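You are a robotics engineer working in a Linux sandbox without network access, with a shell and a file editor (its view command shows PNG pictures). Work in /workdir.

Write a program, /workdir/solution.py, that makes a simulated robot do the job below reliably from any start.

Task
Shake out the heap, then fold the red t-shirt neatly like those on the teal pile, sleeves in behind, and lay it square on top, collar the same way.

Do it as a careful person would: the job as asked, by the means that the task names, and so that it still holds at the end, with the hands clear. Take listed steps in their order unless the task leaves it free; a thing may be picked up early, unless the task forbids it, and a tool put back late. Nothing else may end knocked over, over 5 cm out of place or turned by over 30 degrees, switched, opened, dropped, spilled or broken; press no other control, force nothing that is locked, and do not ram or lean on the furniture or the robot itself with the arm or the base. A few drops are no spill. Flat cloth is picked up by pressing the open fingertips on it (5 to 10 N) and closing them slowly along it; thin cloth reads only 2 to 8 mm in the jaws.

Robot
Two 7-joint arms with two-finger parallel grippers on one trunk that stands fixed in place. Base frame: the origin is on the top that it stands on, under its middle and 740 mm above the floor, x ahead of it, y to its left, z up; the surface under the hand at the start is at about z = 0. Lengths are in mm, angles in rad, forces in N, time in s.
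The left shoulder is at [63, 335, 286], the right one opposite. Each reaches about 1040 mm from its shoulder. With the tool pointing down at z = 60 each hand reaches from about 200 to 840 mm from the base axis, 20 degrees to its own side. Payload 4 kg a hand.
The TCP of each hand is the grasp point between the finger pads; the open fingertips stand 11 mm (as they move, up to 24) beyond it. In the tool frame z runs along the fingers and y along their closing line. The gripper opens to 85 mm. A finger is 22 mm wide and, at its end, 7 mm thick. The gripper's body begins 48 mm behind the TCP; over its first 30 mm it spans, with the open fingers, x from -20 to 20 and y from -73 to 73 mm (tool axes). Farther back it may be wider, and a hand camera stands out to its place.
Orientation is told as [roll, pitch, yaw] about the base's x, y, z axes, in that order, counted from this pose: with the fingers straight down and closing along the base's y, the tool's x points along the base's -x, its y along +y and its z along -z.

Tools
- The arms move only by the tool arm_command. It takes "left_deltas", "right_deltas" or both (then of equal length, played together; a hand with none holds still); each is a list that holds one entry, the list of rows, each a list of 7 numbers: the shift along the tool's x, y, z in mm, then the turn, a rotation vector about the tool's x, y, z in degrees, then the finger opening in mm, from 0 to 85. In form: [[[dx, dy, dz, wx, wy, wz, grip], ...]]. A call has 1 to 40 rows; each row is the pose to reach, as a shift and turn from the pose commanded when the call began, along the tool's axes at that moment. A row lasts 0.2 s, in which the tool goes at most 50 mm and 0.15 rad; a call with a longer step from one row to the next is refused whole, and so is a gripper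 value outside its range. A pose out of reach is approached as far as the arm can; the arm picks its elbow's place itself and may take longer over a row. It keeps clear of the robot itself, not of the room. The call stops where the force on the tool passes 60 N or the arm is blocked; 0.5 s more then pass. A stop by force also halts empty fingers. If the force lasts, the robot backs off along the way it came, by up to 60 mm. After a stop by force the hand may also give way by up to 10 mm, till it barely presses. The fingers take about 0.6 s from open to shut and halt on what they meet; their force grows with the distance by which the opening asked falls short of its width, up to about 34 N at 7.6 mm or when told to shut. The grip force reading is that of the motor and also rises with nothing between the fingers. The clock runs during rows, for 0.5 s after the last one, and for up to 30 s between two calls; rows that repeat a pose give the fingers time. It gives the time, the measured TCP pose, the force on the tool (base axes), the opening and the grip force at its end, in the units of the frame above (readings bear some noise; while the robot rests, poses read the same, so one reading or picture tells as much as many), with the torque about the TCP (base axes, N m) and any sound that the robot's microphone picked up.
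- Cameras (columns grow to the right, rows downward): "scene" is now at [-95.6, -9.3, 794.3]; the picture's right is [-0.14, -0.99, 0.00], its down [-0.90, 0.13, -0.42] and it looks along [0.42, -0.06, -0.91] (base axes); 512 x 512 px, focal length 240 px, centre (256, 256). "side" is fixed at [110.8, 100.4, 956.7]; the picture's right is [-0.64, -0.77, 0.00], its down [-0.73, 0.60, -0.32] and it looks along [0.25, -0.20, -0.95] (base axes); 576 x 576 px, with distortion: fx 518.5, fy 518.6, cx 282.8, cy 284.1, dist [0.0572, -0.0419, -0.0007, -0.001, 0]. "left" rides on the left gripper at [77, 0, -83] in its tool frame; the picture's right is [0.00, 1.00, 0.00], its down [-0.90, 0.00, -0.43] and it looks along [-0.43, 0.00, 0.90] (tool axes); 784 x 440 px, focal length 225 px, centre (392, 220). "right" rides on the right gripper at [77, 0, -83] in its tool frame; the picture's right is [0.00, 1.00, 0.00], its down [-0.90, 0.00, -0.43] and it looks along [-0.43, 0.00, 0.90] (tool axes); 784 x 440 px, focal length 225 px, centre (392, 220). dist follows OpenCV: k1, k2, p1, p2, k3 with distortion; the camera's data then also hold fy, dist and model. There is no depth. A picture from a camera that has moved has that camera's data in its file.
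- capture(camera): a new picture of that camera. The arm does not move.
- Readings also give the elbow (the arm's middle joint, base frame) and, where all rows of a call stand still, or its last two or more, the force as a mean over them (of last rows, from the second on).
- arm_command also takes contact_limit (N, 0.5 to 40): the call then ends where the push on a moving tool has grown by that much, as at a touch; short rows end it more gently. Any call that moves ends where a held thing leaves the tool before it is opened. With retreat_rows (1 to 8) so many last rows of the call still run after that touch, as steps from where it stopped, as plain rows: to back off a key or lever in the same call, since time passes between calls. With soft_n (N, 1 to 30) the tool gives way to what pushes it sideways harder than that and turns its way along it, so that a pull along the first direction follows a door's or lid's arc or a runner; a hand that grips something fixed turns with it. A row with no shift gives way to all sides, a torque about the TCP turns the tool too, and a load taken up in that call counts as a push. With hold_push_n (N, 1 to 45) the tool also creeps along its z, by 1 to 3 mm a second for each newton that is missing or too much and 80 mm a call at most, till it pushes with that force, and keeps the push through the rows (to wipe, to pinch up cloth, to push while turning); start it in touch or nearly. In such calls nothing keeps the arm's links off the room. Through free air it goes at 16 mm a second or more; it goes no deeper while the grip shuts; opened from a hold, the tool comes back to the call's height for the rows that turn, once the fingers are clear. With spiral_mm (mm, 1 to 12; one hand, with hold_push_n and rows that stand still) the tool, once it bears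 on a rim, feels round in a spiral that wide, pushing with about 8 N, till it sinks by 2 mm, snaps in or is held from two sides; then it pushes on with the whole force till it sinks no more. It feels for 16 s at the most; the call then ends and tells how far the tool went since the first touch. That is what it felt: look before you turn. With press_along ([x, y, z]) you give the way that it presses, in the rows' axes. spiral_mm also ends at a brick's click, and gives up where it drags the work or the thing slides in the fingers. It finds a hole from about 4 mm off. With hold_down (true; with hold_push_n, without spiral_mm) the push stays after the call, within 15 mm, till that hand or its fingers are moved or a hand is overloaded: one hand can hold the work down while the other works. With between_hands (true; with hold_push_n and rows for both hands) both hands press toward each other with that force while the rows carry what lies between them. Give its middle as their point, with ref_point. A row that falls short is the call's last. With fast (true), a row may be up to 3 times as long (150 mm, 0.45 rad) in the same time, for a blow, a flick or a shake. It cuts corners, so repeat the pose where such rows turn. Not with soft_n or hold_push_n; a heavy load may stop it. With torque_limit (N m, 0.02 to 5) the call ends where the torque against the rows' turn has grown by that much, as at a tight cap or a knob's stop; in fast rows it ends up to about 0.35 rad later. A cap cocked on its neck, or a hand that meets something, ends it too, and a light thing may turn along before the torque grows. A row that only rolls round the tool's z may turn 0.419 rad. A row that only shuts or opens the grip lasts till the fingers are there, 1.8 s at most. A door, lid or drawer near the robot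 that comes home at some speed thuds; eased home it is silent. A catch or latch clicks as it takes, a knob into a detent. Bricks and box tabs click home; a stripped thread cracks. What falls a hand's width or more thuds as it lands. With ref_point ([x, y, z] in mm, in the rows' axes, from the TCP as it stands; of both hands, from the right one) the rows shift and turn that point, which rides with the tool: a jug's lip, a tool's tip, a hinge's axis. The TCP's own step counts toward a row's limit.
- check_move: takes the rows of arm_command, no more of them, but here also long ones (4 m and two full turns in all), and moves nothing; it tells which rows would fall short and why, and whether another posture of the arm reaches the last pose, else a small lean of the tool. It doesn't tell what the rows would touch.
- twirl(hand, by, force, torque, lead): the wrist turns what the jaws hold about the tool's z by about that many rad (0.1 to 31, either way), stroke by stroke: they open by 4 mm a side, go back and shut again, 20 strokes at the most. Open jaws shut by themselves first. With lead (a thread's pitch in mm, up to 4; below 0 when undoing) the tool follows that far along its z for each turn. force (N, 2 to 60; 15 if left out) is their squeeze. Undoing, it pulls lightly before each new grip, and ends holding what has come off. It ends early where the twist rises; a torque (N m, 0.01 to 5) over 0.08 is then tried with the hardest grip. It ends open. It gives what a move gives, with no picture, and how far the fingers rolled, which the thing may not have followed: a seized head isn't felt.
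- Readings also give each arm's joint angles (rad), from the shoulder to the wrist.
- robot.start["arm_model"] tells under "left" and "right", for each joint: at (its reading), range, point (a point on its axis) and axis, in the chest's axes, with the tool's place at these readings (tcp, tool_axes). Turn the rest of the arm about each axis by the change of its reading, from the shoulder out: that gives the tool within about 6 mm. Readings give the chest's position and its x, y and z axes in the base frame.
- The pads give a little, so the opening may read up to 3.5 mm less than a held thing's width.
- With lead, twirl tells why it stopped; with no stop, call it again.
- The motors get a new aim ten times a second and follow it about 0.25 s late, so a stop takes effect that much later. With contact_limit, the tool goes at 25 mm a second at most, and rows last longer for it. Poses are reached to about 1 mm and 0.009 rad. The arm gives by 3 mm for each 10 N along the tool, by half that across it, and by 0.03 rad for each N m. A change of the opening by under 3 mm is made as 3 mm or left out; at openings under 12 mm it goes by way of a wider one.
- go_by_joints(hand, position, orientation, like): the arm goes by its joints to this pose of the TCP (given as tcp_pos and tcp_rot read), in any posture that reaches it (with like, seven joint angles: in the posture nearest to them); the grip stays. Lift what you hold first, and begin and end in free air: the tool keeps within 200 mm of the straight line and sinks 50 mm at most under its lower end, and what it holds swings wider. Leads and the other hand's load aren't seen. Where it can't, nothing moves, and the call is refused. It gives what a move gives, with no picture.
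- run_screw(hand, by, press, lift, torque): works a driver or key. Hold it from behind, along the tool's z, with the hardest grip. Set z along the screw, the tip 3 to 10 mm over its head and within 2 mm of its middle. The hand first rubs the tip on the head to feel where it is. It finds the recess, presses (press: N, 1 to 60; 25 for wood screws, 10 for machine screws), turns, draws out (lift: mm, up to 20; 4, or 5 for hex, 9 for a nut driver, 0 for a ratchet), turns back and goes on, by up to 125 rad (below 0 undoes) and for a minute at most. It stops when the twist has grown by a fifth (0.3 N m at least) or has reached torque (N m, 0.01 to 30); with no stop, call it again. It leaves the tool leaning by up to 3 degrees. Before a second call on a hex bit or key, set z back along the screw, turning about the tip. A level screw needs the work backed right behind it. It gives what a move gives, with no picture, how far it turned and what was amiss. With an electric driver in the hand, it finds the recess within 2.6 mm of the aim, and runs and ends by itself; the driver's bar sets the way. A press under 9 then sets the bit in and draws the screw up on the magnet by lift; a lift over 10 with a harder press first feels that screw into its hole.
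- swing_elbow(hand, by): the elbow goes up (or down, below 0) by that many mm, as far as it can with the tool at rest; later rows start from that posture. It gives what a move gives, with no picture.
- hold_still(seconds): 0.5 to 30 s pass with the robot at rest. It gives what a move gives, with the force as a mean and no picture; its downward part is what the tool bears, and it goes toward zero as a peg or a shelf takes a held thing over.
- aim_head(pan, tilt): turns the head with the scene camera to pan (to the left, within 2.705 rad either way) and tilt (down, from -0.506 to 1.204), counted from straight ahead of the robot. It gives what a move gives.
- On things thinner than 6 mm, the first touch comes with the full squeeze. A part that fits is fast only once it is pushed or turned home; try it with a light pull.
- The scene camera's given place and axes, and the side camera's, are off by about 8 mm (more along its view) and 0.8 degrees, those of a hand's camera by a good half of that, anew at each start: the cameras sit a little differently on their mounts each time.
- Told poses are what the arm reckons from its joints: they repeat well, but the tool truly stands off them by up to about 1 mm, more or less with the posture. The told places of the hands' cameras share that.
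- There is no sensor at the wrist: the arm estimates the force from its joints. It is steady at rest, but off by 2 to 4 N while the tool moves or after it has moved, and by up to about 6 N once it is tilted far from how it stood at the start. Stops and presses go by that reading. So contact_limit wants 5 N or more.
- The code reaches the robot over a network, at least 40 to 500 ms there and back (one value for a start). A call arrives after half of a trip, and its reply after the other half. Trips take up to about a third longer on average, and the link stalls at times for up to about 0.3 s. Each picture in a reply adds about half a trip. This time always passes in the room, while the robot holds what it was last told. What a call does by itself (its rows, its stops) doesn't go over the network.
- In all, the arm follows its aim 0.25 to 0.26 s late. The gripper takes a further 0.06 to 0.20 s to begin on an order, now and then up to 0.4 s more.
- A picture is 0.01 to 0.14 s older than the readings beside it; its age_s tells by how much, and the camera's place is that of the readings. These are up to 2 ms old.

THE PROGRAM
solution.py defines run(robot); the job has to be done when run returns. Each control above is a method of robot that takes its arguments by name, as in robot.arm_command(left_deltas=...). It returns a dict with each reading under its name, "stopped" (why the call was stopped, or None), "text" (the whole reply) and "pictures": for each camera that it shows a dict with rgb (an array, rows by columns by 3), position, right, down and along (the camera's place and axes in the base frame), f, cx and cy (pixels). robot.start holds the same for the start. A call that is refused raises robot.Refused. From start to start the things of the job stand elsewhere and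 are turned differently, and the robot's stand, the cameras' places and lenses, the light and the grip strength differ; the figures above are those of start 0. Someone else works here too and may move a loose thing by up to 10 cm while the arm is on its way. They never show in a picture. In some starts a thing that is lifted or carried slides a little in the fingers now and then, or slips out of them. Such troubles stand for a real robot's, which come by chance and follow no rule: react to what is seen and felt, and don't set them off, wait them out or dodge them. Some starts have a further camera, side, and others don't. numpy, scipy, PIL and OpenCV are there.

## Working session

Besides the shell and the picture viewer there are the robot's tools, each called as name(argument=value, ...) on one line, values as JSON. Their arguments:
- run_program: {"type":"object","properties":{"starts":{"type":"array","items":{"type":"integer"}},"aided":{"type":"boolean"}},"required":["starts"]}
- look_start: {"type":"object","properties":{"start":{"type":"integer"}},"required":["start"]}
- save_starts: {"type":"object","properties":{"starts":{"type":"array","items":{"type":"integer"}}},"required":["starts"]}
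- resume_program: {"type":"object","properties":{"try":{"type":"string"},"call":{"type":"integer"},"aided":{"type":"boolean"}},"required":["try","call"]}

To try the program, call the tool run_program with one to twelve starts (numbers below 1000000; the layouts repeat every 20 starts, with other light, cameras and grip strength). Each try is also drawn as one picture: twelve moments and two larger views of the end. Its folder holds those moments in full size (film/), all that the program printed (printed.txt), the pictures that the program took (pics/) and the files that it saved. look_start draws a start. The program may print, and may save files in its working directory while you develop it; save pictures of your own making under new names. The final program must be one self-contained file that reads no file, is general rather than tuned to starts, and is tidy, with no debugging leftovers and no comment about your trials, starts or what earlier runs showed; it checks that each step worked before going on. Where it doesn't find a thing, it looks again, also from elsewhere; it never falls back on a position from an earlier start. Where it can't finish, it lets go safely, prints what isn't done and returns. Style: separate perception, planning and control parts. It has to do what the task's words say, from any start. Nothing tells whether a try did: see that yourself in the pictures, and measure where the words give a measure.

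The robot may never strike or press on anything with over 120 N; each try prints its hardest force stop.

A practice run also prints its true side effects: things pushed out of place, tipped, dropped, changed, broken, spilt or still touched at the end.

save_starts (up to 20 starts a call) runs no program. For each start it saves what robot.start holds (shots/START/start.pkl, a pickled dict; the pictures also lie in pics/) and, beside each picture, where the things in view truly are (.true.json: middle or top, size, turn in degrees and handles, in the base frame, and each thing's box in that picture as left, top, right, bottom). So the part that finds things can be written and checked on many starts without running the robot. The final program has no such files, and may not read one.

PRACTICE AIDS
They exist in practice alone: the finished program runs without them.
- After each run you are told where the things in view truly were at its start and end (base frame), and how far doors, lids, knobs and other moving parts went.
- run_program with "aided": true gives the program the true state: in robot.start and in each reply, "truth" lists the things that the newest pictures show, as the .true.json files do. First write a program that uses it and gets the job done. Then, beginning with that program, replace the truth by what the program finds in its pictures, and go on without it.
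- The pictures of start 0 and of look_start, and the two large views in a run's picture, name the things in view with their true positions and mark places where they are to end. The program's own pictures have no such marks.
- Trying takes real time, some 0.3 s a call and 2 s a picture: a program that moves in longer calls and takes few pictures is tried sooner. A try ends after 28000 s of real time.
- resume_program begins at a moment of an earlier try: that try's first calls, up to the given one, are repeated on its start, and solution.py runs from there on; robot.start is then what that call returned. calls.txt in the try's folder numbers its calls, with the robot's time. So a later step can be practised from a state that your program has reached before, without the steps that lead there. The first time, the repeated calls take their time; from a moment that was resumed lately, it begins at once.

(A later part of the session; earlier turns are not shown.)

View /workdir/tmp/o.jpg

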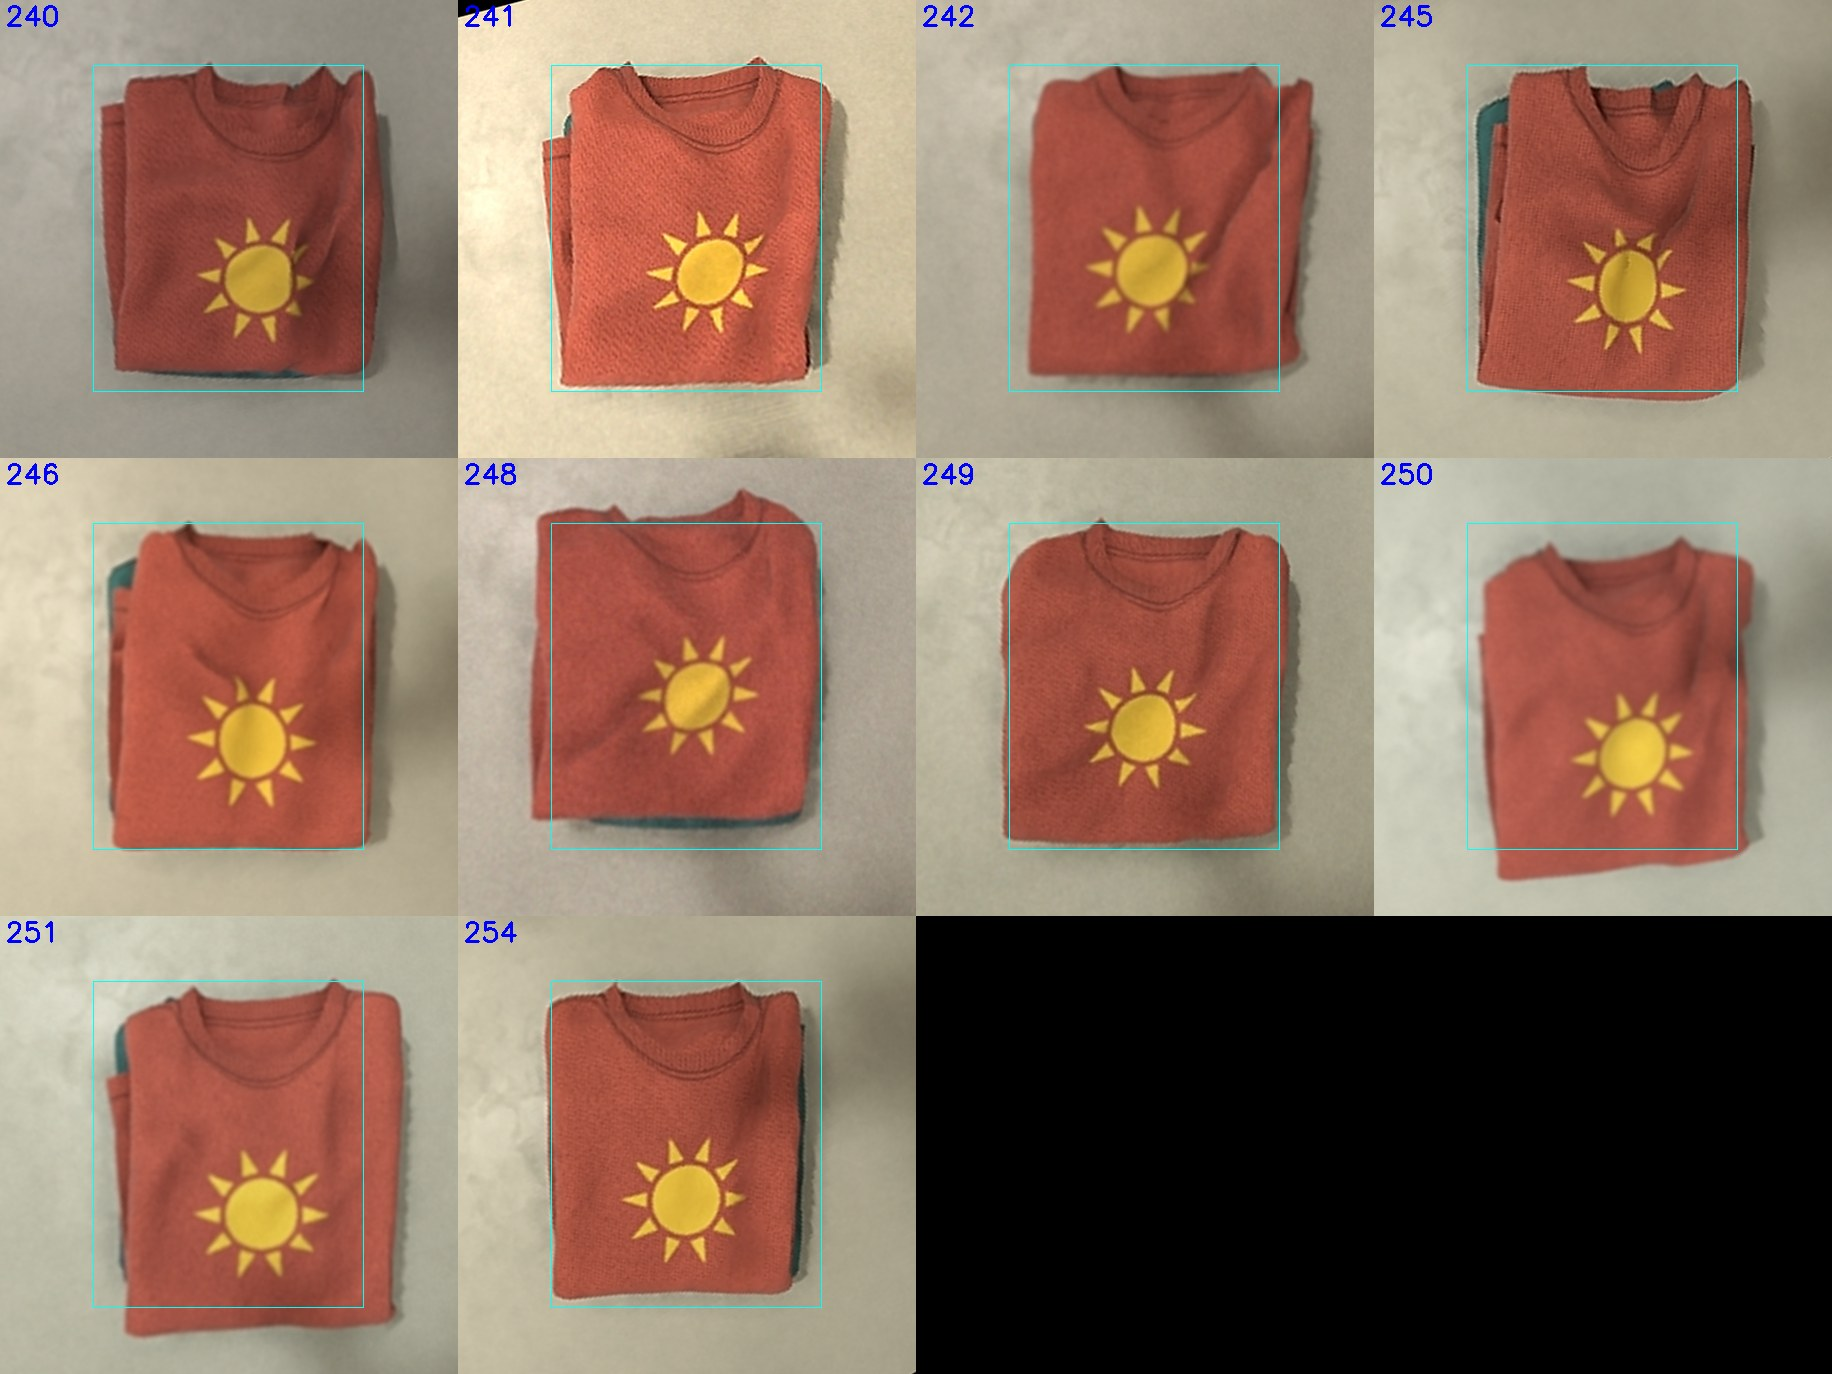

